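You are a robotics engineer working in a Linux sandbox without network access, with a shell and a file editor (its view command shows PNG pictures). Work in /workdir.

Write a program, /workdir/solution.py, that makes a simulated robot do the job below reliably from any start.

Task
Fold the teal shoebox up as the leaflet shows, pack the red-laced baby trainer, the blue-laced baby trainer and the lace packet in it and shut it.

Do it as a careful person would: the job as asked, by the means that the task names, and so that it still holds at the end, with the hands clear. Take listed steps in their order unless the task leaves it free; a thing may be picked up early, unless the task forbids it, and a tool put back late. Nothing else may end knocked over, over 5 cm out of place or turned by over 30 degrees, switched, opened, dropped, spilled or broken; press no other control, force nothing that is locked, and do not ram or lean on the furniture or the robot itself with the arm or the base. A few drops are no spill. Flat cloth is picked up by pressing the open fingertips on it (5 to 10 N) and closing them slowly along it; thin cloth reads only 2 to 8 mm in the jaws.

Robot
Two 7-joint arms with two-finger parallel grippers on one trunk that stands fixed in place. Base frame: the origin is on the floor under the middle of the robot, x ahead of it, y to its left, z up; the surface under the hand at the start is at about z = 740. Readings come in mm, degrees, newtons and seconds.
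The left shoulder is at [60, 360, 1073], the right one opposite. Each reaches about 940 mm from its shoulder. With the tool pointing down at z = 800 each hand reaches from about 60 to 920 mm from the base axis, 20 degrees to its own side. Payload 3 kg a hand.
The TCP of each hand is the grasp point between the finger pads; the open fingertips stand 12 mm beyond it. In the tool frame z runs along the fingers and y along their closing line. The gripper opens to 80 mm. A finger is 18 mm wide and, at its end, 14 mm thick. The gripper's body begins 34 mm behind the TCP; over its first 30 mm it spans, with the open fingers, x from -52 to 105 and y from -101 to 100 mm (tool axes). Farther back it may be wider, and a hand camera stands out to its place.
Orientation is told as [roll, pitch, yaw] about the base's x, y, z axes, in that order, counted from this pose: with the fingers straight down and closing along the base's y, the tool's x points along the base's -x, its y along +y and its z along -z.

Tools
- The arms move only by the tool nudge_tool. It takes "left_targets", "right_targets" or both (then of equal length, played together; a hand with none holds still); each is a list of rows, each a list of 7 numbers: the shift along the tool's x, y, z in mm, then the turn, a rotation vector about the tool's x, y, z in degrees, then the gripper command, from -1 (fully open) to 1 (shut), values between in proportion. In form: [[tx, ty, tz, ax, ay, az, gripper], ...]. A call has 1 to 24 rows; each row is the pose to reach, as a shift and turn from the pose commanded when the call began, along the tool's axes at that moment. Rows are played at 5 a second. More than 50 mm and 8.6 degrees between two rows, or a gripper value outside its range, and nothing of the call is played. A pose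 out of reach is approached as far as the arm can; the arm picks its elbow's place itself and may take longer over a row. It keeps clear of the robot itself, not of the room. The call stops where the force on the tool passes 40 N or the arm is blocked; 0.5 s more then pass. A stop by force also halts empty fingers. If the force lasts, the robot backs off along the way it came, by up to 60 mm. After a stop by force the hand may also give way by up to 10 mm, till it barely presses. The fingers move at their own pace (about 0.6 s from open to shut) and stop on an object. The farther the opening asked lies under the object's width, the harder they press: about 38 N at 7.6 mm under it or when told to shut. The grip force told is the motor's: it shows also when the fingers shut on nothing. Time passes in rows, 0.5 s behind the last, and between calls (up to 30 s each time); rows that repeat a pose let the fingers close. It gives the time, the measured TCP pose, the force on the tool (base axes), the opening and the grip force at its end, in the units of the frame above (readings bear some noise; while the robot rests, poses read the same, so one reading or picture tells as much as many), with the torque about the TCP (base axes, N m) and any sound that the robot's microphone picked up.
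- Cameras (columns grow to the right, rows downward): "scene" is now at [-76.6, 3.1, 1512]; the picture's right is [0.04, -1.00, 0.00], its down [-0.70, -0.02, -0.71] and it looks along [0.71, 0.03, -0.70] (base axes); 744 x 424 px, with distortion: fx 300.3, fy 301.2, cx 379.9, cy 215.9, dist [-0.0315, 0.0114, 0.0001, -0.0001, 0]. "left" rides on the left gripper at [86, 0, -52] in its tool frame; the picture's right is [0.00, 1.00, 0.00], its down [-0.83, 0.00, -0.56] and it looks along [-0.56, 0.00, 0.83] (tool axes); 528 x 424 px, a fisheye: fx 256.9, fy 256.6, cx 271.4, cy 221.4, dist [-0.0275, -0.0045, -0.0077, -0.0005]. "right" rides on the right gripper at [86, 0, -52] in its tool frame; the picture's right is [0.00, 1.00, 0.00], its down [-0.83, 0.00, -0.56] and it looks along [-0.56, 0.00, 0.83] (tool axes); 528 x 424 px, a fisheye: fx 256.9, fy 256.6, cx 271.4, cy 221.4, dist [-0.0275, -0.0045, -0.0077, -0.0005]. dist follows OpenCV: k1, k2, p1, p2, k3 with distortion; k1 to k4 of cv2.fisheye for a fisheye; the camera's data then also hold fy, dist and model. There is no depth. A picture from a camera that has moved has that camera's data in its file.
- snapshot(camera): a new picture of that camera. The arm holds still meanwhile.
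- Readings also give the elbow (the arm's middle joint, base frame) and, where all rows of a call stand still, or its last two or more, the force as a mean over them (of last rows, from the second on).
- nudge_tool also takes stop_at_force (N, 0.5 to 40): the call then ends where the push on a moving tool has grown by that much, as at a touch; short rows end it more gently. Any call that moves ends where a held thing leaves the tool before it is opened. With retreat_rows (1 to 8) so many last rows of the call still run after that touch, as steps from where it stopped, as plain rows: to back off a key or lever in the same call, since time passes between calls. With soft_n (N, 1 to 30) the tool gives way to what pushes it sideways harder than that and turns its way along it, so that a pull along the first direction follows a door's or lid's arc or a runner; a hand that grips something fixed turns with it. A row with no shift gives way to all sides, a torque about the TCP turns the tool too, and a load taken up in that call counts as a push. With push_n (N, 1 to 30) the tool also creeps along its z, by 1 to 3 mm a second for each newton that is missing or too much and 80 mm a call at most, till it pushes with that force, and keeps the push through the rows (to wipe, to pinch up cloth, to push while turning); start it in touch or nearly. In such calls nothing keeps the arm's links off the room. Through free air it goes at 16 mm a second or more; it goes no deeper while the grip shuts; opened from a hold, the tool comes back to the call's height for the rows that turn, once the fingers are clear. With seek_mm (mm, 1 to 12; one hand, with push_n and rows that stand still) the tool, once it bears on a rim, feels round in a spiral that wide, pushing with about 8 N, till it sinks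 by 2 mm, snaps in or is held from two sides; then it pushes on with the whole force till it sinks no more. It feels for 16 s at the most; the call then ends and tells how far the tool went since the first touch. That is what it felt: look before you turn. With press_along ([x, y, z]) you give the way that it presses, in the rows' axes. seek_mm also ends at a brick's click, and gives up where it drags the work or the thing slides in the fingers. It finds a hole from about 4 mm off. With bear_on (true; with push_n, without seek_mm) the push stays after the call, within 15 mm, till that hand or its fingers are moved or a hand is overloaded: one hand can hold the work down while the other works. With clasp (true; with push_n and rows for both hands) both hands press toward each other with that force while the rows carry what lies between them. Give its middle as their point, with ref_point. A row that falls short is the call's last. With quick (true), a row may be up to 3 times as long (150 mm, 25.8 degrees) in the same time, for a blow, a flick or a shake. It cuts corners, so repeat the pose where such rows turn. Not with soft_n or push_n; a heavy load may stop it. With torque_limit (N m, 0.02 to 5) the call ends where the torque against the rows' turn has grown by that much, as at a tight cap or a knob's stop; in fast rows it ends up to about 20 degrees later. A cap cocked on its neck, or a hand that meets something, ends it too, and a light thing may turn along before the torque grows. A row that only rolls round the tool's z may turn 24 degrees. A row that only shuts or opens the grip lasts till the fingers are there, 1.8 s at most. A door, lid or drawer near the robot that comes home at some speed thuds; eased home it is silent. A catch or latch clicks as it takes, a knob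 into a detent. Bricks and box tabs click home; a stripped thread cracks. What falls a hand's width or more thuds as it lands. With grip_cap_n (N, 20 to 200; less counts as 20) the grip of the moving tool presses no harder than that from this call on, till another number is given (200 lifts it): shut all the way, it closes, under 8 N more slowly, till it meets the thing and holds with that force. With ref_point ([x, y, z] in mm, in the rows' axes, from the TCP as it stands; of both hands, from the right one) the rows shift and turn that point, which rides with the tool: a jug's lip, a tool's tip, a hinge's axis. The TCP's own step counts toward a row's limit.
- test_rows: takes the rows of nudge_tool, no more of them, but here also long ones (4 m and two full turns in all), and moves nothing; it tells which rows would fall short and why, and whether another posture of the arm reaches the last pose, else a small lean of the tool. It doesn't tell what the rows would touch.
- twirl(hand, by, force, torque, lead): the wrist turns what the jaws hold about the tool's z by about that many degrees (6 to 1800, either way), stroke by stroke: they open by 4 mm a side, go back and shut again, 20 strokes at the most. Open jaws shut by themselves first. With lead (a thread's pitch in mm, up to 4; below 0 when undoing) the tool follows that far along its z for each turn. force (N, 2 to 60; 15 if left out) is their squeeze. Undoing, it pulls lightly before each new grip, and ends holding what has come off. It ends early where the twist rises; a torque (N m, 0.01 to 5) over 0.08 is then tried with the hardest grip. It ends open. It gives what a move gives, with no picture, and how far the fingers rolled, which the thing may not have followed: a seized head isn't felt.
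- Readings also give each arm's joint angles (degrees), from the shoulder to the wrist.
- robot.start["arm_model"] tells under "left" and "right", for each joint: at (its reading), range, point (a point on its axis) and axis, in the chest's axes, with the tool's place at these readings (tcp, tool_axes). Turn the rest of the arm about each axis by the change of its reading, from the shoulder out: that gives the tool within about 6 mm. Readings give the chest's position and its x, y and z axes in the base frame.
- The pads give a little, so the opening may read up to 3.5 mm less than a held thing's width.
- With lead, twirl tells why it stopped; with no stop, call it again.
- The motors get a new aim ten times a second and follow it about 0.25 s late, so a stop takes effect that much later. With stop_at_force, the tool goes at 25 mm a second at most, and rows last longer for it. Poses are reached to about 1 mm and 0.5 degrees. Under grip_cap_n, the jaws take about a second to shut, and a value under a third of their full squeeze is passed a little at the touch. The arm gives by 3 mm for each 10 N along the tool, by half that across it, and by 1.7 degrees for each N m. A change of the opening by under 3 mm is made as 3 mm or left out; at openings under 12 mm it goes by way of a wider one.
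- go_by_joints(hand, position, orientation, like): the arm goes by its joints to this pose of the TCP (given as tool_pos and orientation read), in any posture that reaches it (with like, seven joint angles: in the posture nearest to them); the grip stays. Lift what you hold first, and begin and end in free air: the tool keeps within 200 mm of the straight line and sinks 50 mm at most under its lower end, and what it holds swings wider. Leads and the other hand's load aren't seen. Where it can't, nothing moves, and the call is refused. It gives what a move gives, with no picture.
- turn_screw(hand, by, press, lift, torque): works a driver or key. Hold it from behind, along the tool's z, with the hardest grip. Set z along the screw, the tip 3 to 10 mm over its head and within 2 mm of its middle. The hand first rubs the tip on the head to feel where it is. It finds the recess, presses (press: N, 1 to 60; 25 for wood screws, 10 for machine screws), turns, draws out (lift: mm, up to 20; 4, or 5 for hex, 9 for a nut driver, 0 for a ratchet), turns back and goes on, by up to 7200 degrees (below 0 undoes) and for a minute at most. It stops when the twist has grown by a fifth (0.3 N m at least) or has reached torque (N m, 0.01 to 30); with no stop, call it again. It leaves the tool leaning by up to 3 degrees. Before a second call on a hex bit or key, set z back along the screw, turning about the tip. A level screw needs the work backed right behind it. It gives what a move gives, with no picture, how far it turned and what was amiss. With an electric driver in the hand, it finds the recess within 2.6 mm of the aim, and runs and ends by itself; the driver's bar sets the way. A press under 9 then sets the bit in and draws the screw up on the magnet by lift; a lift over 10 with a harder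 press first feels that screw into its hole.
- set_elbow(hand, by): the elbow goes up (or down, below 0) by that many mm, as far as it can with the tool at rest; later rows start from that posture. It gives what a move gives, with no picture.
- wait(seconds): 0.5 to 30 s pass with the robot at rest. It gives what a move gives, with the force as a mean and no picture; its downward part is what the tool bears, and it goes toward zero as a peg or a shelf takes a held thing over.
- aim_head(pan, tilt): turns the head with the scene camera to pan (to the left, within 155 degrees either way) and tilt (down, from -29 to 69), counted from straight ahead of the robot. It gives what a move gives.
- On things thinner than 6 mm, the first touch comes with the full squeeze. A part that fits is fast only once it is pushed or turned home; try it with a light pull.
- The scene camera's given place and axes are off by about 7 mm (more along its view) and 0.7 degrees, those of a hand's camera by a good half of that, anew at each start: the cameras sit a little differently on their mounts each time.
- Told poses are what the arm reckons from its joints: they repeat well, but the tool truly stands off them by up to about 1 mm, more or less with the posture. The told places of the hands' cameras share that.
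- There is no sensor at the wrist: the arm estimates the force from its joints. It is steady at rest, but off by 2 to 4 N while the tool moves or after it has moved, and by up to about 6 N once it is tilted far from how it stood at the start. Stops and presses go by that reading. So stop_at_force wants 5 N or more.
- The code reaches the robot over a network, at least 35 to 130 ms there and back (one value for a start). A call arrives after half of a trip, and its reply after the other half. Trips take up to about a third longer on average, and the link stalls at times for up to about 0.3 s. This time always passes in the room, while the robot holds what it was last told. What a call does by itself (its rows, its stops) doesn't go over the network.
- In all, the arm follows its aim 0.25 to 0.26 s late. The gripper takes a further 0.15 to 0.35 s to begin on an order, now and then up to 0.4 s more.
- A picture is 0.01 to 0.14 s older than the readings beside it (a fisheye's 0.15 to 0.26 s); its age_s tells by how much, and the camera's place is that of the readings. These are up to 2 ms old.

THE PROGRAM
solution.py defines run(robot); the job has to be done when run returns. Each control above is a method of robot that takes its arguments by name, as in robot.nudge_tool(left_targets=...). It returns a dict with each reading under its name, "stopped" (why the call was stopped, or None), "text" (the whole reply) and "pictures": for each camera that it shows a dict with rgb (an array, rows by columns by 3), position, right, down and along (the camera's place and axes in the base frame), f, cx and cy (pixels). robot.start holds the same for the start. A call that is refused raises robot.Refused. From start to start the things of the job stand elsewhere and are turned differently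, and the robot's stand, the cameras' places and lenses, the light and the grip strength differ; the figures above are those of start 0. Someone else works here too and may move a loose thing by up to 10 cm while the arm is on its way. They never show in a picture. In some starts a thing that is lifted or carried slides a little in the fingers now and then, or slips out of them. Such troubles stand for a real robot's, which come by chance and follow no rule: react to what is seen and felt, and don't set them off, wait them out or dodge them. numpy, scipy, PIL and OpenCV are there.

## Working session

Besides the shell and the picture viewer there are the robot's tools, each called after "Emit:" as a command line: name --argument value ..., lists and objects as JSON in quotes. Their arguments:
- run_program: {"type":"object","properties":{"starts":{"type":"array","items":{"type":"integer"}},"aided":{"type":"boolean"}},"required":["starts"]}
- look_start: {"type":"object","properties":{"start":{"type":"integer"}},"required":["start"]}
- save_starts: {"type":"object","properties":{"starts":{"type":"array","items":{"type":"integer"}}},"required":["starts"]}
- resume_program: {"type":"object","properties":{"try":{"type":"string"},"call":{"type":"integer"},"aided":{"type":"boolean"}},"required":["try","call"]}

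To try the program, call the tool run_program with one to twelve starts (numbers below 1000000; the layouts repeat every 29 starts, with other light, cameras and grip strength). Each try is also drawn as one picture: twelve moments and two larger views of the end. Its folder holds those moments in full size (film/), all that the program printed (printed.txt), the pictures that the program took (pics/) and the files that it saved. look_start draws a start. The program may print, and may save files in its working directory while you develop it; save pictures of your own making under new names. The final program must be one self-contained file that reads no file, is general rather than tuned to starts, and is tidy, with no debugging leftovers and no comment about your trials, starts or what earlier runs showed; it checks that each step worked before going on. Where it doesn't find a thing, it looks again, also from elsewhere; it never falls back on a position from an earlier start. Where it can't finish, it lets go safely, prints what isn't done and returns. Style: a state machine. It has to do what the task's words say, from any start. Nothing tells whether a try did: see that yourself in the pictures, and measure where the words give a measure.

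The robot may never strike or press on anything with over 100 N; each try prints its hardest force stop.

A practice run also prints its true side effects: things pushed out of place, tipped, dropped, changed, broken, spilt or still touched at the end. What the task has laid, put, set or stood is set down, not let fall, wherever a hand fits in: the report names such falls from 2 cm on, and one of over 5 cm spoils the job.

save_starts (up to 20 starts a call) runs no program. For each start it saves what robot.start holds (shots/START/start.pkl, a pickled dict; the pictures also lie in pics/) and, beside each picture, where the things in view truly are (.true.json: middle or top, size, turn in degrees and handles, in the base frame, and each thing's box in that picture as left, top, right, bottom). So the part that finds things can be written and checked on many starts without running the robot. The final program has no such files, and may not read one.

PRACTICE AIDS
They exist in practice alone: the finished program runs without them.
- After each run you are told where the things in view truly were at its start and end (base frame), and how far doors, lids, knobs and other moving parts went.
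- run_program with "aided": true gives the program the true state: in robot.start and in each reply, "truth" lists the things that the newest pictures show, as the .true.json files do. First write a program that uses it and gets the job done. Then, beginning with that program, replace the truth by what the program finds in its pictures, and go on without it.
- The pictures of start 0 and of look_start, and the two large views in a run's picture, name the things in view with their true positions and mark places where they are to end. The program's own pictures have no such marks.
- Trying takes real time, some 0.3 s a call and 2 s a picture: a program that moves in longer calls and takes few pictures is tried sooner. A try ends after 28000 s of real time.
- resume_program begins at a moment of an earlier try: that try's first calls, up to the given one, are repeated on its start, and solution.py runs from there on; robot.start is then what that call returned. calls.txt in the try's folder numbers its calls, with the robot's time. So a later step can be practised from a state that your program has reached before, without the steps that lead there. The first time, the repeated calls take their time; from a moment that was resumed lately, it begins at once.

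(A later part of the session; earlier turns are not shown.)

View /tmp/inside.png

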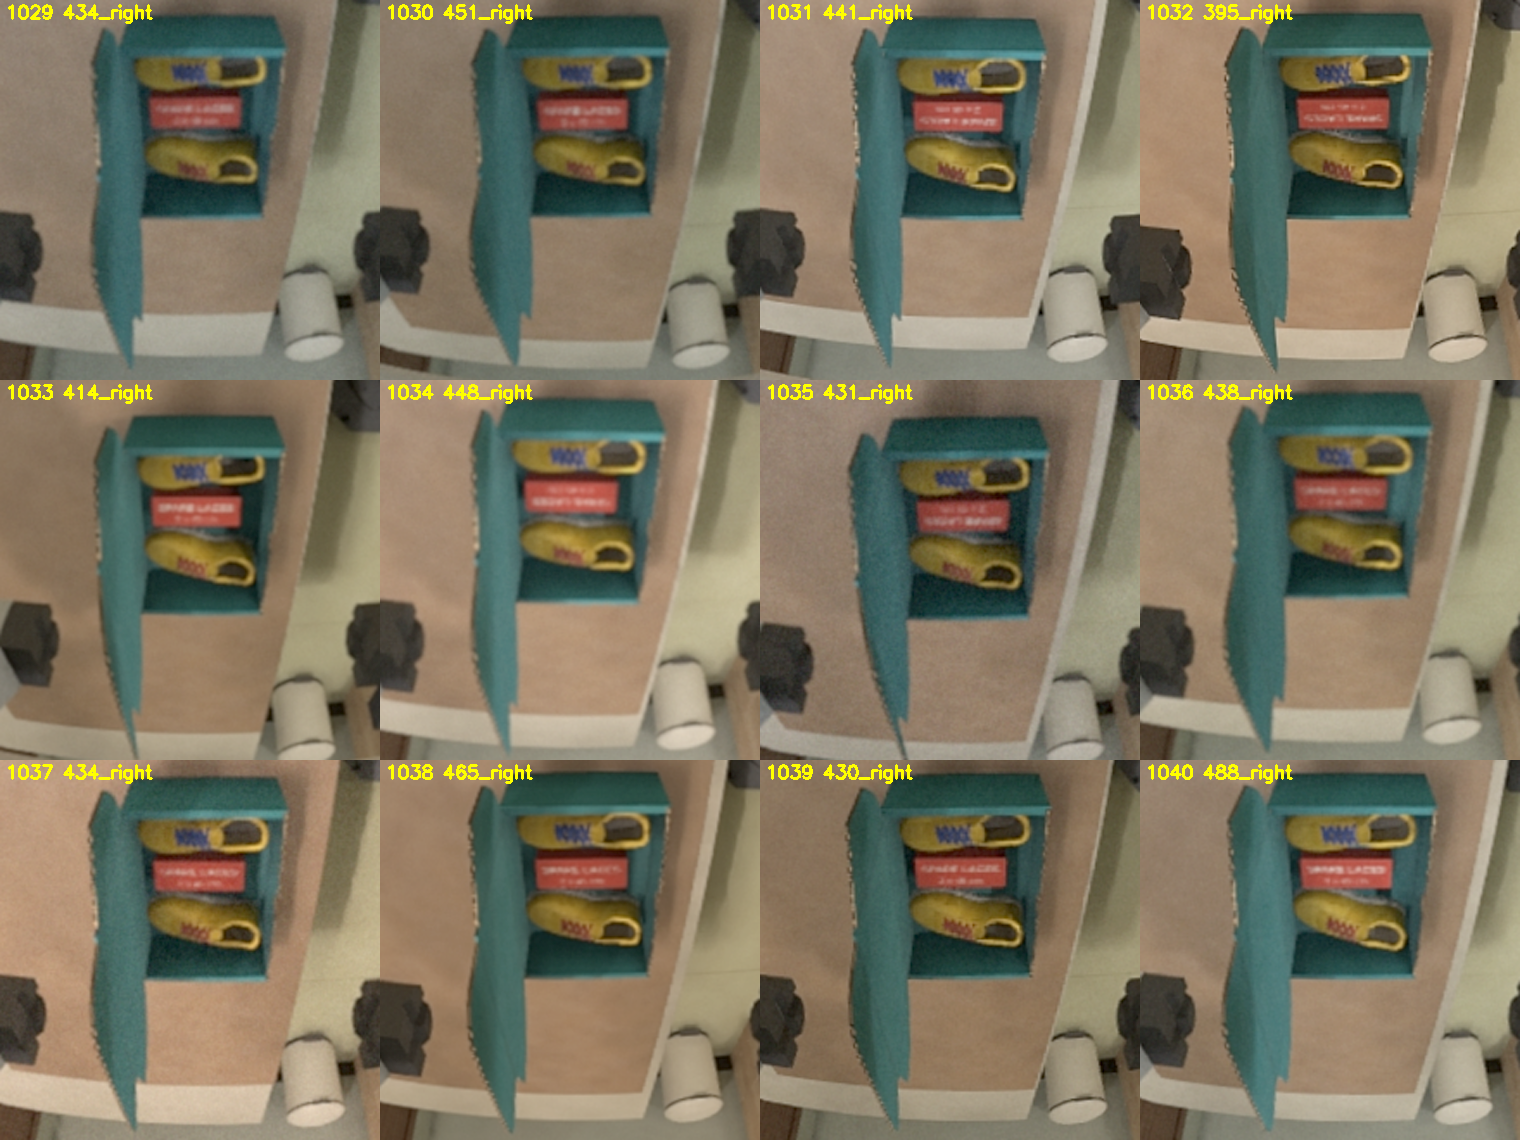

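View /tmp/ends.png

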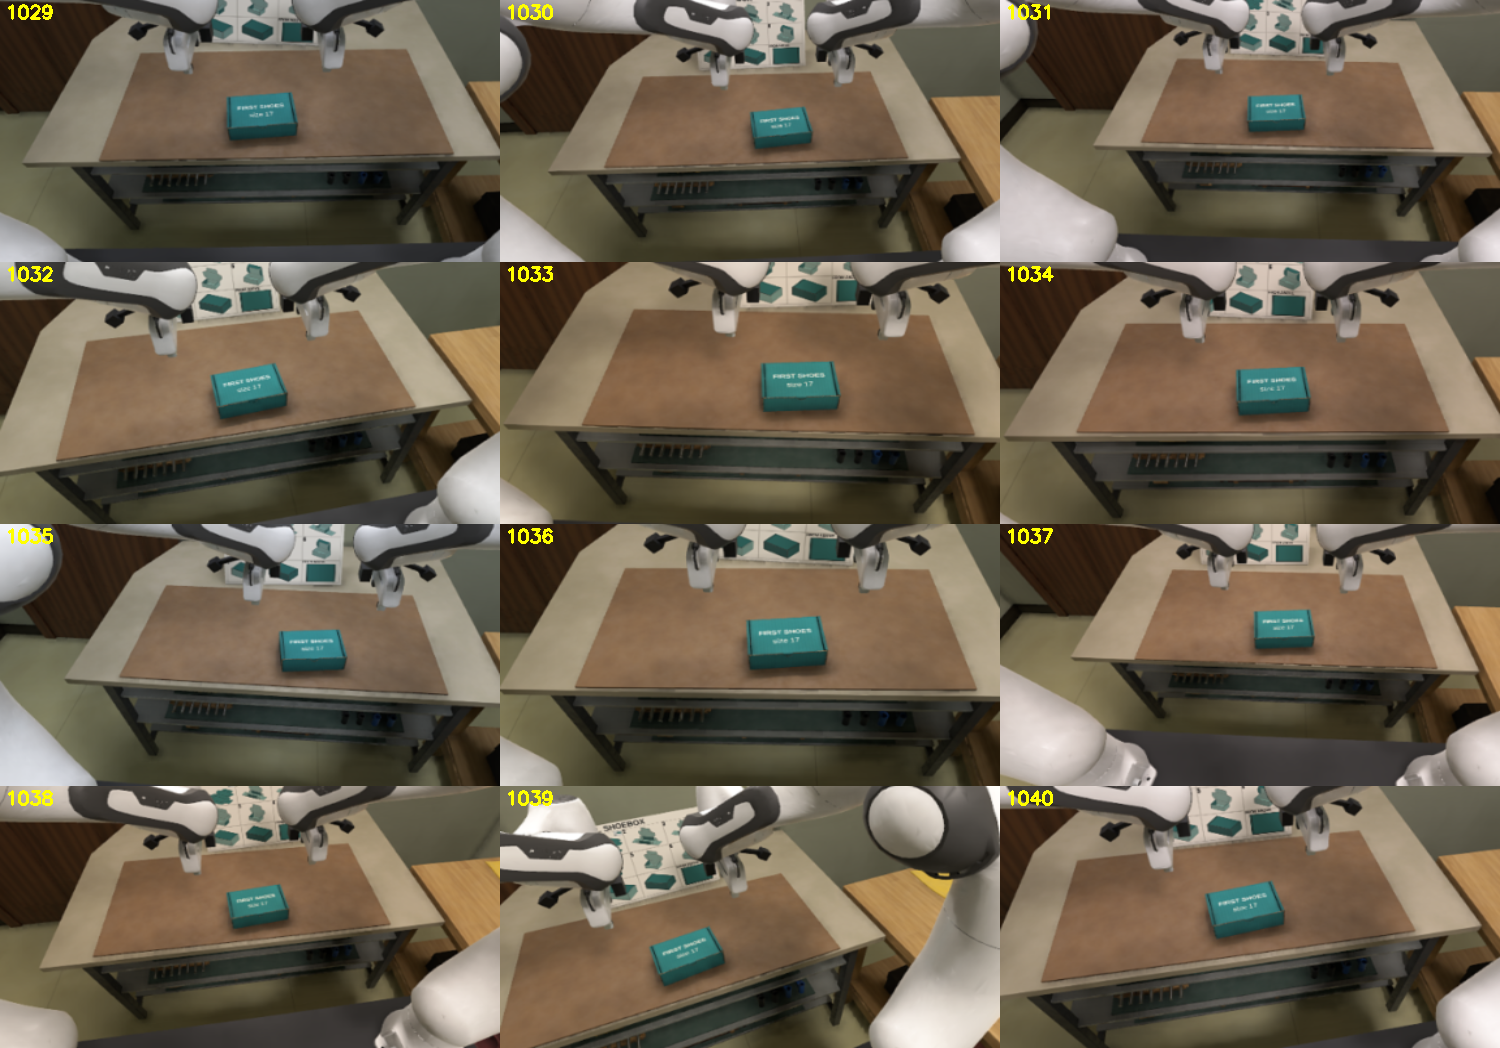

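```bash
cd /workdir; md5sum solution.py; for s in 1034 1038 1040; do echo $s; grep -n -i -E "stop|thud|click" runs/097_start$s/calls.txt | cut -c1-160 | grep -v stop_at | head -12; done; head -5 runs/097_start1040/calls.txt | cut -c1-200
```

```text
7e96e412871a760abac75d0b36c5f3ba  solution.py
1034
1038
1040
1 0.2 s snapshot
2 0.3 s snapshot
3 1.8 s go_by_joints
4 2.5 s nudge_tool
5 4.5 s go_by_joints
```

Emit:
run_program --starts '[1041,1042,1043,1044,1045,1046,1047,1048,1049,1050,1051,1052]'

```text
start 1041: the program ran to its end; ended at 760 s after 414 calls; force stops 0; side effects: none; picture: runs/098_start1041/film.png
truly, at the start (base frame, mm): teal shoebox middle [547.0, -50.0, 747.0], turned -107.0 degrees; red-laced baby trainer middle [724.0, 145.0, 766.0], turned -145.0 degrees; teal shoebox inside top [551.0, -51.0, 748.0], turned -107.0 degrees; blue-laced baby trainer middle [749.0, -357.0, 766.0], turned 147.0 degrees; lace packet middle [641.0, -285.0, 755.0], turned -71.0 degrees; teal shoebox right inner wall middle [495.0, -218.0, 747.0], turned to -0.0 degrees (shut 90.0, open 0.0); teal shoebox left inner wall middle [599.0, 118.0, 747.0], turned to -0.0 degrees (shut 90.0, open 0.0); teal shoebox left wall top middle [590.0, 89.0, 747.0], turned to -0.0 degrees (shut 90.0, open 0.0); teal shoebox right wall top middle [504.0, -189.0, 747.0], turned to -0.0 degrees (shut 90.0, open 0.0); teal shoebox left front ear middle [500.0, 78.0, 747.0], turned to -0.0 degrees (shut 90.0, open 0.0); teal shoebox left outer wall middle [581.0, 59.0, 747.0], turned to 0.0 degrees (shut 90.0, open 0.0); teal shoebox right outer wall middle [513.0, -159.0, 747.0], turned to 0.0 degrees (shut 90.0, open 0.0); teal shoebox left back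 ear middle [659.0, 29.0, 747.0], turned to 0.0 degrees (shut 90.0, open 0.0); teal shoebox right back ear middle [595.0, -178.0, 747.0], turned to 0.0 degrees (shut 90.0, open 0.0); teal shoebox right front ear middle [436.0, -128.0, 747.0], turned to -0.0 degrees (shut 90.0, open 0.0); teal shoebox front wall middle [467.0, -25.0, 747.0], turned to 0.0 degrees (shut 90.0, open 0.0)
truly, at the end (base frame, mm): teal shoebox right wall top middle [521.0, -126.0, 804.0], turned to 89.0 degrees (shut 90.0, open 0.0); teal shoebox left wall top middle [500.0, 40.0, 804.0], turned to 89.0 degrees (shut 90.0, open 0.0); teal shoebox right lid wing middle [520.0, -119.0, 781.0], turned to 91.6 degrees (shut 90.0, open 0.0); teal shoebox left lid wing middle [501.0, 31.0, 781.0], turned to 99.8 degrees (shut 90.0, open 0.0); teal shoebox right outer wall middle [522.0, -128.0, 776.0], turned to 89.5 degrees (shut 90.0, open 0.0); teal shoebox left outer wall middle [500.0, 43.0, 776.0], turned to 89.5 degrees (shut 90.0, open 0.0); teal shoebox right inner wall middle [521.0, -123.0, 776.0], turned to 90.2 degrees (shut 90.0, open 0.0); teal shoebox left inner wall middle [500.0, 38.0, 776.0], turned to 90.3 degrees (shut 90.0, open 0.0); teal shoebox lid middle [511.0, -43.0, 802.0], turned to 91.2 degrees (shut 90.0, open 0.0); teal shoebox front wall middle [455.0, -50.0, 775.0], turned to 89.4 degrees (shut 90.0, open 0.0); teal shoebox back wall middle [566.0, -36.0, 776.0], turned to 91.0 degrees (shut 90.0, open 0.0); packing kit board middle [614.0, -111.0, 743.0], turned -90.0 degrees
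truly, parts that move: teal shoebox right inner wall turns from 90 (shut) to 0 (open) degrees: -0 at the start, -0 to 107.3 on the way, 90.2 at the end; teal shoebox left inner wall turns from 90 (shut) to 0 (open) degrees: -0 at the start, -0 to 99.9 on the way, 90.3 at the end; teal shoebox left wall top turns from 90 (shut) to 0 (open) degrees: -0 at the start, -0.1 to 102.4 on the way, 89 at the end; teal shoebox right wall top turns from 90 (shut) to 0 (open) degrees: -0 at the start, -0.1 to 89.1 on the way, 89 at the end; teal shoebox left front ear turns from 90 (shut) to 0 (open) degrees: -0 at the start, -0 to 172 on the way, 89.5 at the end; teal shoebox left outer wall turns from 90 (shut) to 0 (open) degrees: 0 at the start, -2 to 90.5 on the way, 89.5 at the end; teal shoebox right outer wall turns from 90 (shut) to 0 (open) degrees: 0 at the start, -1.3 to 90.5 on the way, 89.5 at the end; teal shoebox left back ear turns from 90 (shut) to 0 (open) degrees: 0 at the start, -28.6 to 162.1 on the way, 89.5 at the end
The box is folded, packed and shut.

start 1042: the program ran to its end; ended at 772 s after 431 calls; force stops 0; side effects: none; picture: runs/098_start1042/film.png
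truly, at the start (base frame, mm): teal shoebox middle [533.0, 36.0, 747.0], turned -90.0 degrees; red-laced baby trainer middle [722.0, 330.0, 766.0], turned 127.0 degrees; teal shoebox inside top [537.0, 36.0, 748.0], turned -90.0 degrees; blue-laced baby trainer middle [698.0, -240.0, 766.0], turned 117.0 degrees; lace packet middle [436.0, -264.0, 755.0], turned -146.0 degrees; teal shoebox left inner wall middle [533.0, 211.0, 747.0], turned to -0.0 degrees (shut 90.0, open 0.0); teal shoebox left wall top middle [533.0, 181.0, 747.0], turned to -0.0 degrees (shut 90.0, open 0.0); teal shoebox left back ear middle [616.0, 144.0, 747.0], turned to 0.0 degrees (shut 90.0, open 0.0); teal shoebox left outer wall middle [533.0, 150.0, 747.0], turned to 0.0 degrees (shut 90.0, open 0.0); teal shoebox right inner wall middle [533.0, -140.0, 747.0], turned to -0.0 degrees (shut 90.0, open 0.0); teal shoebox left lid wing middle [703.0, 135.0, 747.0], turned to 0.0 degrees (shut 90.0, open 0.0); teal shoebox right wall top middle [533.0, -109.0, 747.0], turned to -0.0 degrees (shut 90.0, open 0.0); teal shoebox right back ear middle [616.0, -72.0, 747.0], turned to 0.0 degrees (shut 90.0, open 0.0); teal shoebox left front ear middle [450.0, 144.0, 747.0], turned to -0.0 degrees (shut 90.0, open 0.0); teal shoebox right outer wall middle [533.0, -79.0, 747.0], turned to 0.0 degrees (shut 90.0, open 0.0); teal shoebox right lid wing middle [703.0, -63.0, 747.0], turned to 0.0 degrees (shut 90.0, open 0.0)
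truly, at the end (base frame, mm): teal shoebox right wall top middle [533.0, -91.0, 804.0], turned to 86.3 degrees (shut 90.0, open 0.0); teal shoebox left wall top middle [521.0, 77.0, 804.0], turned to 89.7 degrees (shut 90.0, open 0.0); teal shoebox right lid wing middle [532.0, -83.0, 781.0], turned to 92.5 degrees (shut 90.0, open 0.0); teal shoebox left lid wing middle [520.0, 70.0, 781.0], turned to 91.4 degrees (shut 90.0, open 0.0); teal shoebox right outer wall middle [533.0, -93.0, 776.0], turned to 89.5 degrees (shut 90.0, open 0.0); teal shoebox right inner wall middle [533.0, -88.0, 776.0], turned to 93.0 degrees (shut 90.0, open 0.0); teal shoebox left outer wall middle [520.0, 79.0, 776.0], turned to 89.6 degrees (shut 90.0, open 0.0); teal shoebox left inner wall middle [521.0, 74.0, 776.0], turned to 90.7 degrees (shut 90.0, open 0.0); teal shoebox lid middle [527.0, -7.0, 802.0], turned to 91.1 degrees (shut 90.0, open 0.0); teal shoebox front wall middle [471.0, -11.0, 775.0], turned to 89.3 degrees (shut 90.0, open 0.0); packing kit board middle [609.0, 36.0, 743.0], turned -90.0 degrees
truly, parts that move: teal shoebox left inner wall turns from 90 (shut) to 0 (open) degrees: -0 at the start, -0 to 105.2 on the way, 90.7 at the end; teal shoebox left wall top turns from 90 (shut) to 0 (open) degrees: -0 at the start, -0.1 to 103.6 on the way, 89.7 at the end; teal shoebox left back ear turns from 90 (shut) to 0 (open) degrees: 0 at the start, -30.3 to 165.3 on the way, 89.5 at the end; teal shoebox left outer wall turns from 90 (shut) to 0 (open) degrees: 0 at the start, -3.2 to 90.5 on the way, 89.6 at the end; teal shoebox right inner wall turns from 90 (shut) to 0 (open) degrees: -0 at the start, -0 to 106 on the way, 93 at the end; teal shoebox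 left lid wing turns from 90 (shut) to 0 (open) degrees: 0 at the start, 0 to 172 on the way, 91.4 at the end; teal shoebox right wall top turns from 90 (shut) to 0 (open) degrees: -0 at the start, -0.1 to 93.7 on the way, 86.3 at the end; teal shoebox right back ear turns from 90 (shut) to 0 (open) degrees: 0 at the start, -30.3 to 163.3 on the way, 89.5 at the end
The box is folded, packed and shut.

start 1043: the program ran to its end; ended at 754 s after 426 calls; force stops 0; side effects: none; picture: runs/098_start1043/film.png
truly, at the start (base frame, mm): teal shoebox middle [691.0, -36.0, 747.0], turned 42.0 degrees; red-laced baby trainer middle [738.0, 319.0, 766.0], turned -176.0 degrees; teal shoebox inside top [688.0, -33.0, 748.0], turned 42.0 degrees; blue-laced baby trainer middle [702.0, -247.0, 766.0], turned 84.0 degrees; lace packet middle [570.0, -351.0, 755.0], turned -34.0 degrees; teal shoebox tuck flap middle [524.0, 148.0, 747.0], turned to 0.0 degrees (shut 90.0, open 0.0); teal shoebox right lid wing middle [650.0, 156.0, 747.0], turned to 0.0 degrees (shut 90.0, open 0.0); teal shoebox lid middle [578.0, 89.0, 747.0], turned to 0.0 degrees (shut 90.0, open 0.0); teal shoebox left inner wall middle [561.0, -154.0, 747.0], turned to -0.0 degrees (shut 90.0, open 0.0); teal shoebox left wall top middle [583.0, -133.0, 747.0], turned to -0.0 degrees (shut 90.0, open 0.0); teal shoebox left front ear middle [666.0, -170.0, 747.0], turned to -0.0 degrees (shut 90.0, open 0.0); teal shoebox left outer wall middle [606.0, -113.0, 747.0], turned to 0.0 degrees (shut 90.0, open 0.0); teal shoebox left lid wing middle [504.0, 23.0, 747.0], turned to 0.0 degrees (shut 90.0, open 0.0); teal shoebox back wall middle [634.0, 27.0, 747.0],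 turned to -0.0 degrees (shut 90.0, open 0.0); teal shoebox right back ear middle [715.0, 98.0, 747.0], turned to 0.0 degrees (shut 90.0, open 0.0); teal shoebox left back ear middle [555.0, -47.0, 747.0], turned to 0.0 degrees (shut 90.0, open 0.0)
truly, at the end (base frame, mm): teal shoebox right wall top middle [576.0, -85.0, 804.0], turned to 88.3 degrees (shut 90.0, open 0.0); teal shoebox left wall top middle [550.0, 80.0, 804.0], turned to 88.8 degrees (shut 90.0, open 0.0); teal shoebox right lid wing middle [575.0, -78.0, 781.0], turned to 92.5 degrees (shut 90.0, open 0.0); teal shoebox left lid wing middle [551.0, 70.0, 781.0], turned to 101.1 degrees (shut 90.0, open 0.0); teal shoebox right outer wall middle [577.0, -87.0, 776.0], turned to 89.5 degrees (shut 90.0, open 0.0); teal shoebox right inner wall middle [576.0, -82.0, 776.0], turned to 91.0 degrees (shut 90.0, open 0.0); teal shoebox left outer wall middle [550.0, 83.0, 776.0], turned to 89.6 degrees (shut 90.0, open 0.0); teal shoebox left inner wall middle [551.0, 78.0, 776.0], turned to 91.4 degrees (shut 90.0, open 0.0); teal shoebox lid middle [564.0, -2.0, 802.0], turned to 91.5 degrees (shut 90.0, open 0.0); teal shoebox front wall middle [508.0, -11.0, 775.0], turned to 89.4 degrees (shut 90.0, open 0.0); packing kit board middle [662.0, 14.0, 743.0], turned -89.0 degrees
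truly, parts that move: teal shoebox tuck flap turns from 90 (shut) to 0 (open) degrees: 0 at the start, -0.3 to 114 on the way, 88 at the end; teal shoebox right lid wing turns from 90 (shut) to 0 (open) degrees: 0 at the start, 0 to 172 on the way, 92.5 at the end; teal shoebox lid turns from 90 (shut) to 0 (open) degrees: 0 at the start, -1.6 to 91.5 on the way, 91.5 at the end; teal shoebox left inner wall turns from 90 (shut) to 0 (open) degrees: -0 at the start, -0 to 100 on the way, 91.4 at the end; teal shoebox left wall top turns from 90 (shut) to 0 (open) degrees: -0 at the start, -0.1 to 103.6 on the way, 88.8 at the end; teal shoebox left front ear turns from 90 (shut) to 0 (open) degrees: -0 at the start, -0 to 172 on the way, 89.5 at the end; teal shoebox left outer wall turns from 90 (shut) to 0 (open) degrees: 0 at the start, -3.2 to 90.4 on the way, 89.6 at the end; teal shoebox left lid wing turns from 90 (shut) to 0 (open) degrees: 0 at the start, 0 to 172 on the way, 101.1 at the end
The box is folded, packed and shut.

start 1044: the program ran to its end; ended at 490 s after 275 calls; force stops 0; side effects: baby box front is still touched; baby box left side is still touched; picture: runs/098_start1044/film.png
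truly, at the start (base frame, mm): teal shoebox middle [587.0, 46.0, 747.0], turned -89.0 degrees; red-laced baby trainer middle [774.0, 321.0, 766.0], turned -49.0 degrees; teal shoebox inside top [591.0, 46.0, 748.0], turned -89.0 degrees; blue-laced baby trainer middle [774.0, -246.0, 766.0], turned 23.0 degrees; lace packet middle [658.0, -275.0, 755.0], turned 89.0 degrees; teal shoebox left wall top middle [585.0, 191.0, 747.0], turned to -0.0 degrees (shut 90.0, open 0.0); teal shoebox left outer wall middle [585.0, 160.0, 747.0], turned to 0.0 degrees (shut 90.0, open 0.0); teal shoebox left inner wall middle [584.0, 221.0, 747.0], turned to -0.0 degrees (shut 90.0, open 0.0); teal shoebox left front ear middle [503.0, 152.0, 747.0], turned to -0.0 degrees (shut 90.0, open 0.0); teal shoebox right inner wall middle [590.0, -130.0, 747.0], turned to -0.0 degrees (shut 90.0, open 0.0); teal shoebox right wall top middle [590.0, -100.0, 747.0], turned to -0.0 degrees (shut 90.0, open 0.0); teal shoebox left back ear middle [668.0, 155.0, 747.0], turned to 0.0 degrees (shut 90.0, open 0.0); teal shoebox right front ear middle [506.0, -64.0, 747.0], turned to -0.0 degrees (shut 90.0, open 0.0); teal shoebox right outer wall middle [589.0, -69.0, 747.0], turned to 0.0 degrees (shut 90.0, open 0.0); teal shoebox front wall middle [503.0, 44.0, 747.0], turned to 0.0 degrees (shut 90.0, open 0.0); teal shoebox back wall middle [672.0, 47.0, 747.0], turned to -0.0 degrees (shut 90.0, open 0.0)
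truly, at the end (base frame, mm): teal shoebox middle [549.0, -35.0, 747.0], turned -89.0 degrees; red-laced baby trainer middle [775.0, 321.0, 766.0], turned -49.0 degrees; teal shoebox inside top [553.0, -35.0, 748.0], turned -89.0 degrees; blue-laced baby trainer middle [775.0, -245.0, 766.0], turned 23.0 degrees; teal shoebox left inner wall middle [548.0, 45.0, 809.0], turned to 53.4 degrees (shut 90.0, open 0.0); teal shoebox left wall top middle [548.0, 74.0, 801.0], turned to 50.4 degrees (shut 90.0, open 0.0); teal shoebox left outer wall middle [548.0, 63.0, 773.0], turned to 64.7 degrees (shut 90.0, open 0.0); teal shoebox left front ear middle [516.0, 48.0, 775.0], turned to 89.0 degrees (shut 90.0, open 0.0); teal shoebox left back ear middle [580.0, 50.0, 775.0], turned to 87.0 degrees (shut 90.0, open 0.0); teal shoebox front wall middle [493.0, -36.0, 776.0], turned to 89.7 degrees (shut 90.0, open 0.0); teal shoebox right inner wall middle [550.0, -116.0, 777.0], turned to 91.9 degrees (shut 90.0, open 0.0); teal shoebox right wall top middle [550.0, -119.0, 804.0], turned to 87.4 degrees (shut 90.0, open 0.0); teal shoebox right outer wall middle [550.0, -121.0, 776.0], turned to 89.5 degrees (shut 90.0, open 0.0); teal shoebox left lid wing middle [607.0, 64.0, 861.0], turned to 0.0 degrees (shut 90.0, open 0.0); teal shoebox right back ear middle [582.0, -119.0, 775.0], turned to 89.5 degrees (shut 90.0, open 0.0); teal shoebox back wall middle [606.0, -35.0, 776.0], turned to 87.5 degrees (shut 90.0, open 0.0)
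truly, parts that move: teal shoebox left wall top turns from 90 (shut) to 0 (open) degrees: -0 at the start, -0.1 to 103.5 on the way, 50.4 at the end; teal shoebox left outer wall turns from 90 (shut) to 0 (open) degrees: 0 at the start, -3.3 to 90.5 on the way, 64.7 at the end; teal shoebox left inner wall turns from 90 (shut) to 0 (open) degrees: -0 at the start, -0 to 102.1 on the way, 53.4 at the end; teal shoebox left front ear turns from 90 (shut) to 0 (open) degrees: -0 at the start, -0 to 172 on the way, 89 at the end; teal shoebox right inner wall turns from 90 (shut) to 0 (open) degrees: -0 at the start, -0 to 107.9 on the way, 91.9 at the end; teal shoebox right wall top turns from 90 (shut) to 0 (open) degrees: -0 at the start, -0.1 to 87.4 on the way, 87.4 at the end; teal shoebox left back ear turns from 90 (shut) to 0 (open) degrees: 0 at the start, -29.4 to 163.7 on the way, 87 at the end; teal shoebox right front ear turns from 90 (shut) to 0 (open) degrees: -0 at the start, -0 to 172 on the way, 89.5 at the end
Trying to roll and lock the left wall: the arm was stopped: stopped in row 2 (right hand): the arm was blocked (forearm on the other arm); the commanded pose is now the measured one.
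Trying to roll and lock the left wall: the arm was stopped: stopped in row 7 (left hand): the arm was blocked (arm near the other arm); the commanded pose is now the measured one.
Trying to roll and lock the left wall: the arm was stopped: stopped in row 5 (left hand): the arm was blocked (arm near the other arm); the commanded pose is now the measured one.
Trying to roll and lock the left wall: the arm was stopped: stopped in row 4 (left hand): the arm was blocked (arm near the other arm); the commanded pose is now the measured one.
Trying to roll and lock the left wall: the arm was stopped: stopped in row 5 (left hand): the arm was blocked (arm near the other arm); the commanded pose is now the measured one.
Trying to roll and lock the left wall: the arm was stopped: stopped in row 5 (left hand): the arm was blocked (arm near the other arm); the commanded pose is now the measured one.
Trying to roll and lock the left wall: the arm was stopped: stopped in row 5 (left hand): the arm was blocked (arm near the other arm); the commanded pose is now the measured one.
Letting go: the arm was stopped: stopped in row 5 (left hand): the arm was blocked (arm near the other arm); the commanded pose is now the measured one.
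Not done: roll and lock the left wall; pack the red-laced trainer; pack the blue-laced trainer; make room between the trainers; pack the lace packet; fold the wings in; shut the lid.

start 1045: the program ran to its end; ended at 812 s after 436 calls; force stops 1, the hardest at 40 N; side effects: none; picture: runs/098_start1045/film.png
truly, at the start (base frame, mm): teal shoebox middle [559.0, 24.0, 747.0], turned -116.0 degrees; red-laced baby trainer middle [658.0, 279.0, 766.0], turned -90.0 degrees; teal shoebox inside top [562.0, 23.0, 748.0], turned -116.0 degrees; blue-laced baby trainer middle [701.0, -269.0, 766.0], turned -38.0 degrees; lace packet middle [560.0, -399.0, 755.0], turned 98.0 degrees; teal shoebox left front ear middle [532.0, 158.0, 747.0], turned to -0.0 degrees (shut 90.0, open 0.0); teal shoebox left outer wall middle [609.0, 127.0, 747.0], turned to 0.0 degrees (shut 90.0, open 0.0); teal shoebox left wall top middle [623.0, 155.0, 747.0], turned to -0.0 degrees (shut 90.0, open 0.0); teal shoebox left inner wall middle [636.0, 182.0, 747.0], turned to -0.0 degrees (shut 90.0, open 0.0); teal shoebox front wall middle [483.0, 62.0, 747.0], turned to 0.0 degrees (shut 90.0, open 0.0); teal shoebox left back ear middle [681.0, 85.0, 747.0], turned to 0.0 degrees (shut 90.0, open 0.0); teal shoebox right inner wall middle [481.0, -133.0, 747.0], turned to -0.0 degrees (shut 90.0, open 0.0); teal shoebox back wall middle [634.0, -13.0, 747.0], turned to -0.0 degrees (shut 90.0, open 0.0); teal shoebox right lid wing middle [667.0, -139.0, 747.0], turned to 0.0 degrees (shut 90.0, open 0.0); packing kit board middle [612.0, -20.0, 743.0], turned -90.0 degrees; teal shoebox right back ear middle [585.0, -109.0, 747.0], turned to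 0.0 degrees (shut 90.0, open 0.0)
truly, at the end (base frame, mm): teal shoebox left wall top middle [500.0, 39.0, 804.0], turned to 94.6 degrees (shut 90.0, open 0.0); teal shoebox right wall top middle [513.0, -128.0, 804.0], turned to 88.0 degrees (shut 90.0, open 0.0); teal shoebox left lid wing middle [501.0, 30.0, 781.0], turned to 98.0 degrees (shut 90.0, open 0.0); teal shoebox right lid wing middle [512.0, -121.0, 781.0], turned to 91.7 degrees (shut 90.0, open 0.0); teal shoebox left outer wall middle [500.0, 42.0, 776.0], turned to 89.6 degrees (shut 90.0, open 0.0); teal shoebox left inner wall middle [501.0, 37.0, 776.0], turned to 85.8 degrees (shut 90.0, open 0.0); teal shoebox right outer wall middle [513.0, -130.0, 776.0], turned to 89.5 degrees (shut 90.0, open 0.0); teal shoebox right inner wall middle [513.0, -125.0, 776.0], turned to 91.3 degrees (shut 90.0, open 0.0); teal shoebox lid middle [507.0, -44.0, 802.0], turned to 91.5 degrees (shut 90.0, open 0.0); teal shoebox front wall middle [451.0, -48.0, 775.0], turned to 89.4 degrees (shut 90.0, open 0.0); packing kit board middle [613.0, -20.0, 743.0], turned -90.0 degrees
truly, parts that move: teal shoebox left front ear turns from 90 (shut) to 0 (open) degrees: -0 at the start, -0 to 172 on the way, 89.5 at the end; teal shoebox left outer wall turns from 90 (shut) to 0 (open) degrees: 0 at the start, -3.3 to 90.5 on the way, 89.6 at the end; teal shoebox left wall top turns from 90 (shut) to 0 (open) degrees: -0 at the start, -0.1 to 103.7 on the way, 94.6 at the end; teal shoebox left inner wall turns from 90 (shut) to 0 (open) degrees: -0 at the start, -0 to 107.8 on the way, 85.8 at the end; teal shoebox front wall turns from 90 (shut) to 0 (open) degrees: 0 at the start, 0 to 125.9 on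 the way, 89.4 at the end; teal shoebox left back ear turns from 90 (shut) to 0 (open) degrees: 0 at the start, -29.7 to 162.3 on the way, 89.5 at the end; teal shoebox right inner wall turns from 90 (shut) to 0 (open) degrees: -0 at the start, -0 to 105.5 on the way, 91.3 at the end; teal shoebox back wall turns from 90 (shut) to 0 (open) degrees: -0 at the start, -0.1 to 154.8 on the way, 90.7 at the end
Trying to raise the front wall: the arm was stopped: stopped in row 8 (left hand): the force on the tool passed its limit at 40 N (the readings are from after the stop); the commanded pose is now the measured one.
The box is folded, packed and shut.

start 1046: the program ran to its end; ended at 777 s after 459 calls; force stops 0; side effects: none; picture: runs/098_start1046/film.png
truly, at the start (base frame, mm): teal shoebox middle [637.0, -75.0, 747.0], turned 47.0 degrees; red-laced baby trainer middle [750.0, 226.0, 766.0], turned -160.0 degrees; teal shoebox inside top [634.0, -72.0, 748.0], turned 47.0 degrees; blue-laced baby trainer middle [749.0, -272.0, 766.0], turned 107.0 degrees; lace packet middle [470.0, -310.0, 755.0], turned 5.0 degrees; teal shoebox left inner wall middle [516.0, -202.0, 747.0], turned to -0.0 degrees (shut 90.0, open 0.0); teal shoebox left wall top middle [537.0, -180.0, 747.0], turned to -0.0 degrees (shut 90.0, open 0.0); teal shoebox left front ear middle [623.0, -210.0, 747.0], turned to -0.0 degrees (shut 90.0, open 0.0); teal shoebox left outer wall middle [559.0, -158.0, 747.0], turned to 0.0 degrees (shut 90.0, open 0.0); teal shoebox tuck flap middle [457.0, 96.0, 747.0], turned to 0.0 degrees (shut 90.0, open 0.0); teal shoebox left lid wing middle [446.0, -30.0, 747.0], turned to 0.0 degrees (shut 90.0, open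 0.0); teal shoebox lid middle [515.0, 41.0, 747.0], turned to 0.0 degrees (shut 90.0, open 0.0); teal shoebox left back ear middle [503.0, -96.0, 747.0], turned to 0.0 degrees (shut 90.0, open 0.0); teal shoebox right lid wing middle [582.0, 114.0, 747.0], turned to 0.0 degrees (shut 90.0, open 0.0); teal shoebox back wall middle [576.0, -17.0, 747.0], turned to -0.0 degrees (shut 90.0, open 0.0); teal shoebox front wall middle [698.0, -133.0, 747.0], turned to 0.0 degrees (shut 90.0, open 0.0)
truly, at the end (base frame, mm): teal shoebox right wall top middle [519.0, -89.0, 804.0], turned to 88.0 degrees (shut 90.0, open 0.0); teal shoebox left wall top middle [502.0, 77.0, 804.0], turned to 89.2 degrees (shut 90.0, open 0.0); teal shoebox right lid wing middle [518.0, -82.0, 781.0], turned to 92.5 degrees (shut 90.0, open 0.0); teal shoebox left lid wing middle [502.0, 68.0, 781.0], turned to 98.2 degrees (shut 90.0, open 0.0); teal shoebox right outer wall middle [520.0, -92.0, 776.0], turned to 89.5 degrees (shut 90.0, open 0.0); teal shoebox left outer wall middle [501.0, 79.0, 776.0], turned to 89.5 degrees (shut 90.0, open 0.0); teal shoebox right inner wall middle [519.0, -87.0, 776.0], turned to 91.3 degrees (shut 90.0, open 0.0); teal shoebox left inner wall middle [502.0, 74.0, 776.0], turned to 90.5 degrees (shut 90.0, open 0.0); teal shoebox lid middle [511.0, -6.0, 802.0], turned to 91.3 degrees (shut 90.0, open 0.0); teal shoebox front wall middle [454.0, -12.0, 775.0], turned to 89.4 degrees (shut 90.0, open 0.0); teal shoebox back wall middle [566.0, 0.0, 776.0], turned to 90.8 degrees (shut 90.0, open 0.0); packing kit board middle [614.0, 4.0, 743.0], turned -90.0 degrees
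truly, parts that move: teal shoebox left inner wall turns from 90 (shut) to 0 (open) degrees: -0 at the start, -0 to 93.9 on the way, 90.5 at the end; teal shoebox left wall top turns from 90 (shut) to 0 (open) degrees: -0 at the start, -0.1 to 103.7 on the way, 89.2 at the end; teal shoebox left front ear turns from 90 (shut) to 0 (open) degrees: -0 at the start, -0 to 172 on the way, 89.5 at the end; teal shoebox left outer wall turns from 90 (shut) to 0 (open) degrees: 0 at the start, -2.2 to 90.5 on the way, 89.5 at the end; teal shoebox tuck flap turns from 90 (shut) to 0 (open) degrees: 0 at the start, -0.2 to 114 on the way, 88 at the end; teal shoebox left lid wing turns from 90 (shut) to 0 (open) degrees: 0 at the start, 0 to 172 on the way, 98.2 at the end; teal shoebox lid turns from 90 (shut) to 0 (open) degrees: 0 at the start, 0 to 91.5 on the way, 91.3 at the end; teal shoebox left back ear turns from 90 (shut) to 0 (open) degrees: 0 at the start, -28.5 to 163.1 on the way, 89.5 at the end
Trying to pack the blue-laced trainer: the thing has slipped out of the fingers.
Trying to pack the blue-laced trainer: the fingers have met the blue-laced trainer too early.
The box is folded, packed and shut.

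start 1047: the program ran to its end; ended at 709 s after 399 calls; force stops 0; side effects: none; picture: runs/098_start1047/film.png
truly, at the start (base frame, mm): teal shoebox middle [680.0, -37.0, 747.0], turned 41.0 degrees; red-laced baby trainer middle [777.0, 185.0, 766.0], turned -89.0 degrees; teal shoebox inside top [677.0, -34.0, 748.0], turned 41.0 degrees; blue-laced baby trainer middle [790.0, -276.0, 766.0], turned -108.0 degrees; lace packet middle [542.0, -349.0, 755.0], turned 110.0 degrees; teal shoebox left front ear middle [652.0, -170.0, 747.0], turned to -0.0 degrees (shut 90.0, open 0.0); teal shoebox left inner wall middle [547.0, -152.0, 747.0], turned to -0.0 degrees (shut 90.0, open 0.0); teal shoebox left wall top middle [570.0, -132.0, 747.0], turned to -0.0 degrees (shut 90.0, open 0.0); teal shoebox tuck flap middle [518.0, 151.0, 747.0], turned to 0.0 degrees (shut 90.0, open 0.0); teal shoebox right lid wing middle [644.0, 156.0, 747.0], turned to 0.0 degrees (shut 90.0, open 0.0); teal shoebox left outer wall middle [593.0, -112.0, 747.0], turned to 0.0 degrees (shut 90.0, open 0.0); teal shoebox lid middle [571.0, 90.0, 747.0], turned to 0.0 degrees (shut 90.0, open 0.0); teal shoebox right back ear middle [708.0, 96.0, 747.0], turned to 0.0 degrees (shut 90.0, open 0.0); teal shoebox back wall middle [625.0, 27.0, 747.0], turned to -0.0 degrees (shut 90.0, open 0.0); teal shoebox front wall middle [735.0, -101.0, 747.0], turned to 0.0 degrees (shut 90.0, open 0.0); teal shoebox left lid wing middle [494.0, 27.0, 747.0], turned to 0.0 degrees (shut 90.0, open 0.0)
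truly, at the end (base frame, mm): teal shoebox left wall top middle [550.0, 40.0, 804.0], turned to 90.8 degrees (shut 90.0, open 0.0); teal shoebox right wall top middle [566.0, -127.0, 804.0], turned to 88.1 degrees (shut 90.0, open 0.0); teal shoebox left lid wing middle [550.0, 29.0, 781.0], turned to 102.2 degrees (shut 90.0, open 0.0); teal shoebox right lid wing middle [565.0, -120.0, 781.0], turned to 92.7 degrees (shut 90.0, open 0.0); teal shoebox left outer wall middle [550.0, 42.0, 776.0], turned to 89.5 degrees (shut 90.0, open 0.0); teal shoebox left inner wall middle [550.0, 37.0, 776.0], turned to 88.5 degrees (shut 90.0, open 0.0); teal shoebox right outer wall middle [567.0, -129.0, 776.0], turned to 89.5 degrees (shut 90.0, open 0.0); teal shoebox right inner wall middle [566.0, -124.0, 776.0], turned to 91.2 degrees (shut 90.0, open 0.0); teal shoebox lid middle [558.0, -43.0, 802.0], turned to 91.2 degrees (shut 90.0, open 0.0); teal shoebox front wall middle [502.0, -49.0, 775.0], turned to 89.4 degrees (shut 90.0, open 0.0); teal shoebox back wall middle [613.0, -38.0, 776.0], turned to 91.0 degrees (shut 90.0, open 0.0); packing kit board middle [665.0, 4.0, 743.0], turned -90.0 degrees
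truly, parts that move: teal shoebox left front ear turns from 90 (shut) to 0 (open) degrees: -0 at the start, -0 to 172 on the way, 89.5 at the end; teal shoebox left inner wall turns from 90 (shut) to 0 (open) degrees: -0 at the start, -0 to 102.1 on the way, 88.5 at the end; teal shoebox left wall top turns from 90 (shut) to 0 (open) degrees: -0 at the start, -0.1 to 103.7 on the way, 90.8 at the end; teal shoebox tuck flap turns from 90 (shut) to 0 (open) degrees: 0 at the start, 0 to 112.4 on the way, 88.1 at the end; teal shoebox right lid wing turns from 90 (shut) to 0 (open) degrees: 0 at the start, 0 to 172 on the way, 92.7 at the end; teal shoebox left outer wall turns from 90 (shut) to 0 (open) degrees: 0 at the start, -2.1 to 90.5 on the way, 89.5 at the end; teal shoebox lid turns from 90 (shut) to 0 (open) degrees: 0 at the start, -0.5 to 91.4 on the way, 91.2 at the end; teal shoebox right back ear turns from 90 (shut) to 0 (open) degrees: 0 at the start, -28.9 to 163.9 on the way, 89.5 at the end
The box is folded, packed and shut.

start 1048: the program ran to its end; ended at 843 s after 468 calls; force stops 1, the hardest at 40 N; side effects: none; picture: runs/098_start1048/film.png
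truly, at the start (base frame, mm): teal shoebox middle [531.0, 37.0, 747.0], turned -90.0 degrees; red-laced baby trainer middle [706.0, 297.0, 766.0], turned 153.0 degrees; teal shoebox inside top [535.0, 37.0, 748.0], turned -90.0 degrees; blue-laced baby trainer middle [674.0, -168.0, 766.0], turned 63.0 degrees; lace packet middle [442.0, -220.0, 755.0], turned 2.0 degrees; teal shoebox left inner wall middle [531.0, 213.0, 747.0], turned to -0.0 degrees (shut 90.0, open 0.0); teal shoebox left wall top middle [531.0, 182.0, 747.0], turned to -0.0 degrees (shut 90.0, open 0.0); teal shoebox left front ear middle [448.0, 145.0, 747.0], turned to -0.0 degrees (shut 90.0, open 0.0); teal shoebox left outer wall middle [531.0, 151.0, 747.0], turned to 0.0 degrees (shut 90.0, open 0.0); teal shoebox left back ear middle [614.0, 145.0, 747.0], turned to 0.0 degrees (shut 90.0, open 0.0); teal shoebox front wall middle [447.0, 37.0, 747.0], turned to 0.0 degrees (shut 90.0, open 0.0); teal shoebox right inner wall middle [530.0, -139.0, 747.0], turned to -0.0 degrees (shut 90.0, open 0.0); packing kit board middle [606.0, 37.0, 743.0], turned -90.0 degrees; teal shoebox back wall middle [615.0, 37.0, 747.0], turned to -0.0 degrees (shut 90.0, open 0.0); teal shoebox left lid wing middle [701.0, 135.0, 747.0], turned to 0.0 degrees (shut 90.0, open 0.0); teal shoebox right wall top middle [530.0, -108.0, 747.0], turned to -0.0 degrees (shut 90.0, open 0.0)
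truly, at the end (base frame, mm): teal shoebox right wall top middle [507.0, -84.0, 804.0], turned to 87.9 degrees (shut 90.0, open 0.0); teal shoebox left wall top middle [495.0, 83.0, 804.0], turned to 88.7 degrees (shut 90.0, open 0.0); teal shoebox right lid wing middle [506.0, -77.0, 781.0], turned to 93.0 degrees (shut 90.0, open 0.0); teal shoebox left lid wing middle [495.0, 72.0, 781.0], turned to 102.7 degrees (shut 90.0, open 0.0); teal shoebox right outer wall middle [507.0, -86.0, 776.0], turned to 89.6 degrees (shut 90.0, open 0.0); teal shoebox right inner wall middle [507.0, -82.0, 776.0], turned to 92.3 degrees (shut 90.0, open 0.0); teal shoebox left outer wall middle [495.0, 85.0, 776.0], turned to 89.6 degrees (shut 90.0, open 0.0); teal shoebox left inner wall middle [495.0, 81.0, 776.0], turned to 91.7 degrees (shut 90.0, open 0.0); teal shoebox lid middle [501.0, 0.0, 802.0], turned to 91.3 degrees (shut 90.0, open 0.0); teal shoebox front wall middle [445.0, -4.0, 775.0], turned to 89.4 degrees (shut 90.0, open 0.0); teal shoebox back wall middle [556.0, 3.0, 776.0], turned to 90.8 degrees (shut 90.0, open 0.0); packing kit board middle [606.0, 37.0, 743.0], turned -90.0 degrees
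truly, parts that move: teal shoebox left inner wall turns from 90 (shut) to 0 (open) degrees: -0 at the start, -0 to 104.7 on the way, 91.7 at the end; teal shoebox left wall top turns from 90 (shut) to 0 (open) degrees: -0 at the start, -0.1 to 103.6 on the way, 88.7 at the end; teal shoebox left front ear turns from 90 (shut) to 0 (open) degrees: -0 at the start, -0.1 to 172 on the way, 89.5 at the end; teal shoebox left outer wall turns from 90 (shut) to 0 (open) degrees: 0 at the start, -2.1 to 90.5 on the way, 89.6 at the end; teal shoebox left back ear turns from 90 (shut) to 0 (open) degrees: 0 at the start, -33.3 to 162.8 on the way, 89.5 at the end; teal shoebox front wall turns from 90 (shut) to 0 (open) degrees: 0 at the start, 0 to 126.7 on the way, 89.4 at the end; teal shoebox right inner wall turns from 90 (shut) to 0 (open) degrees: -0 at the start, -0 to 105 on the way, 92.3 at the end; teal shoebox back wall turns from 90 (shut) to 0 (open) degrees: -0 at the start, -0.1 to 155.5 on the way, 90.8 at the end
A push on the wall ends early: the arm was stopped: stopped in row 1 (left hand): the force on the tool passed its limit at 40 N (the readings are from after the stop); the commanded pose is now the measured one.
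The box is folded, packed and shut.

start 1049: the program ran to its end; ended at 901 s after 463 calls; force stops 7, the hardest at 53 N; side effects: none; picture: runs/098_start1049/film.png
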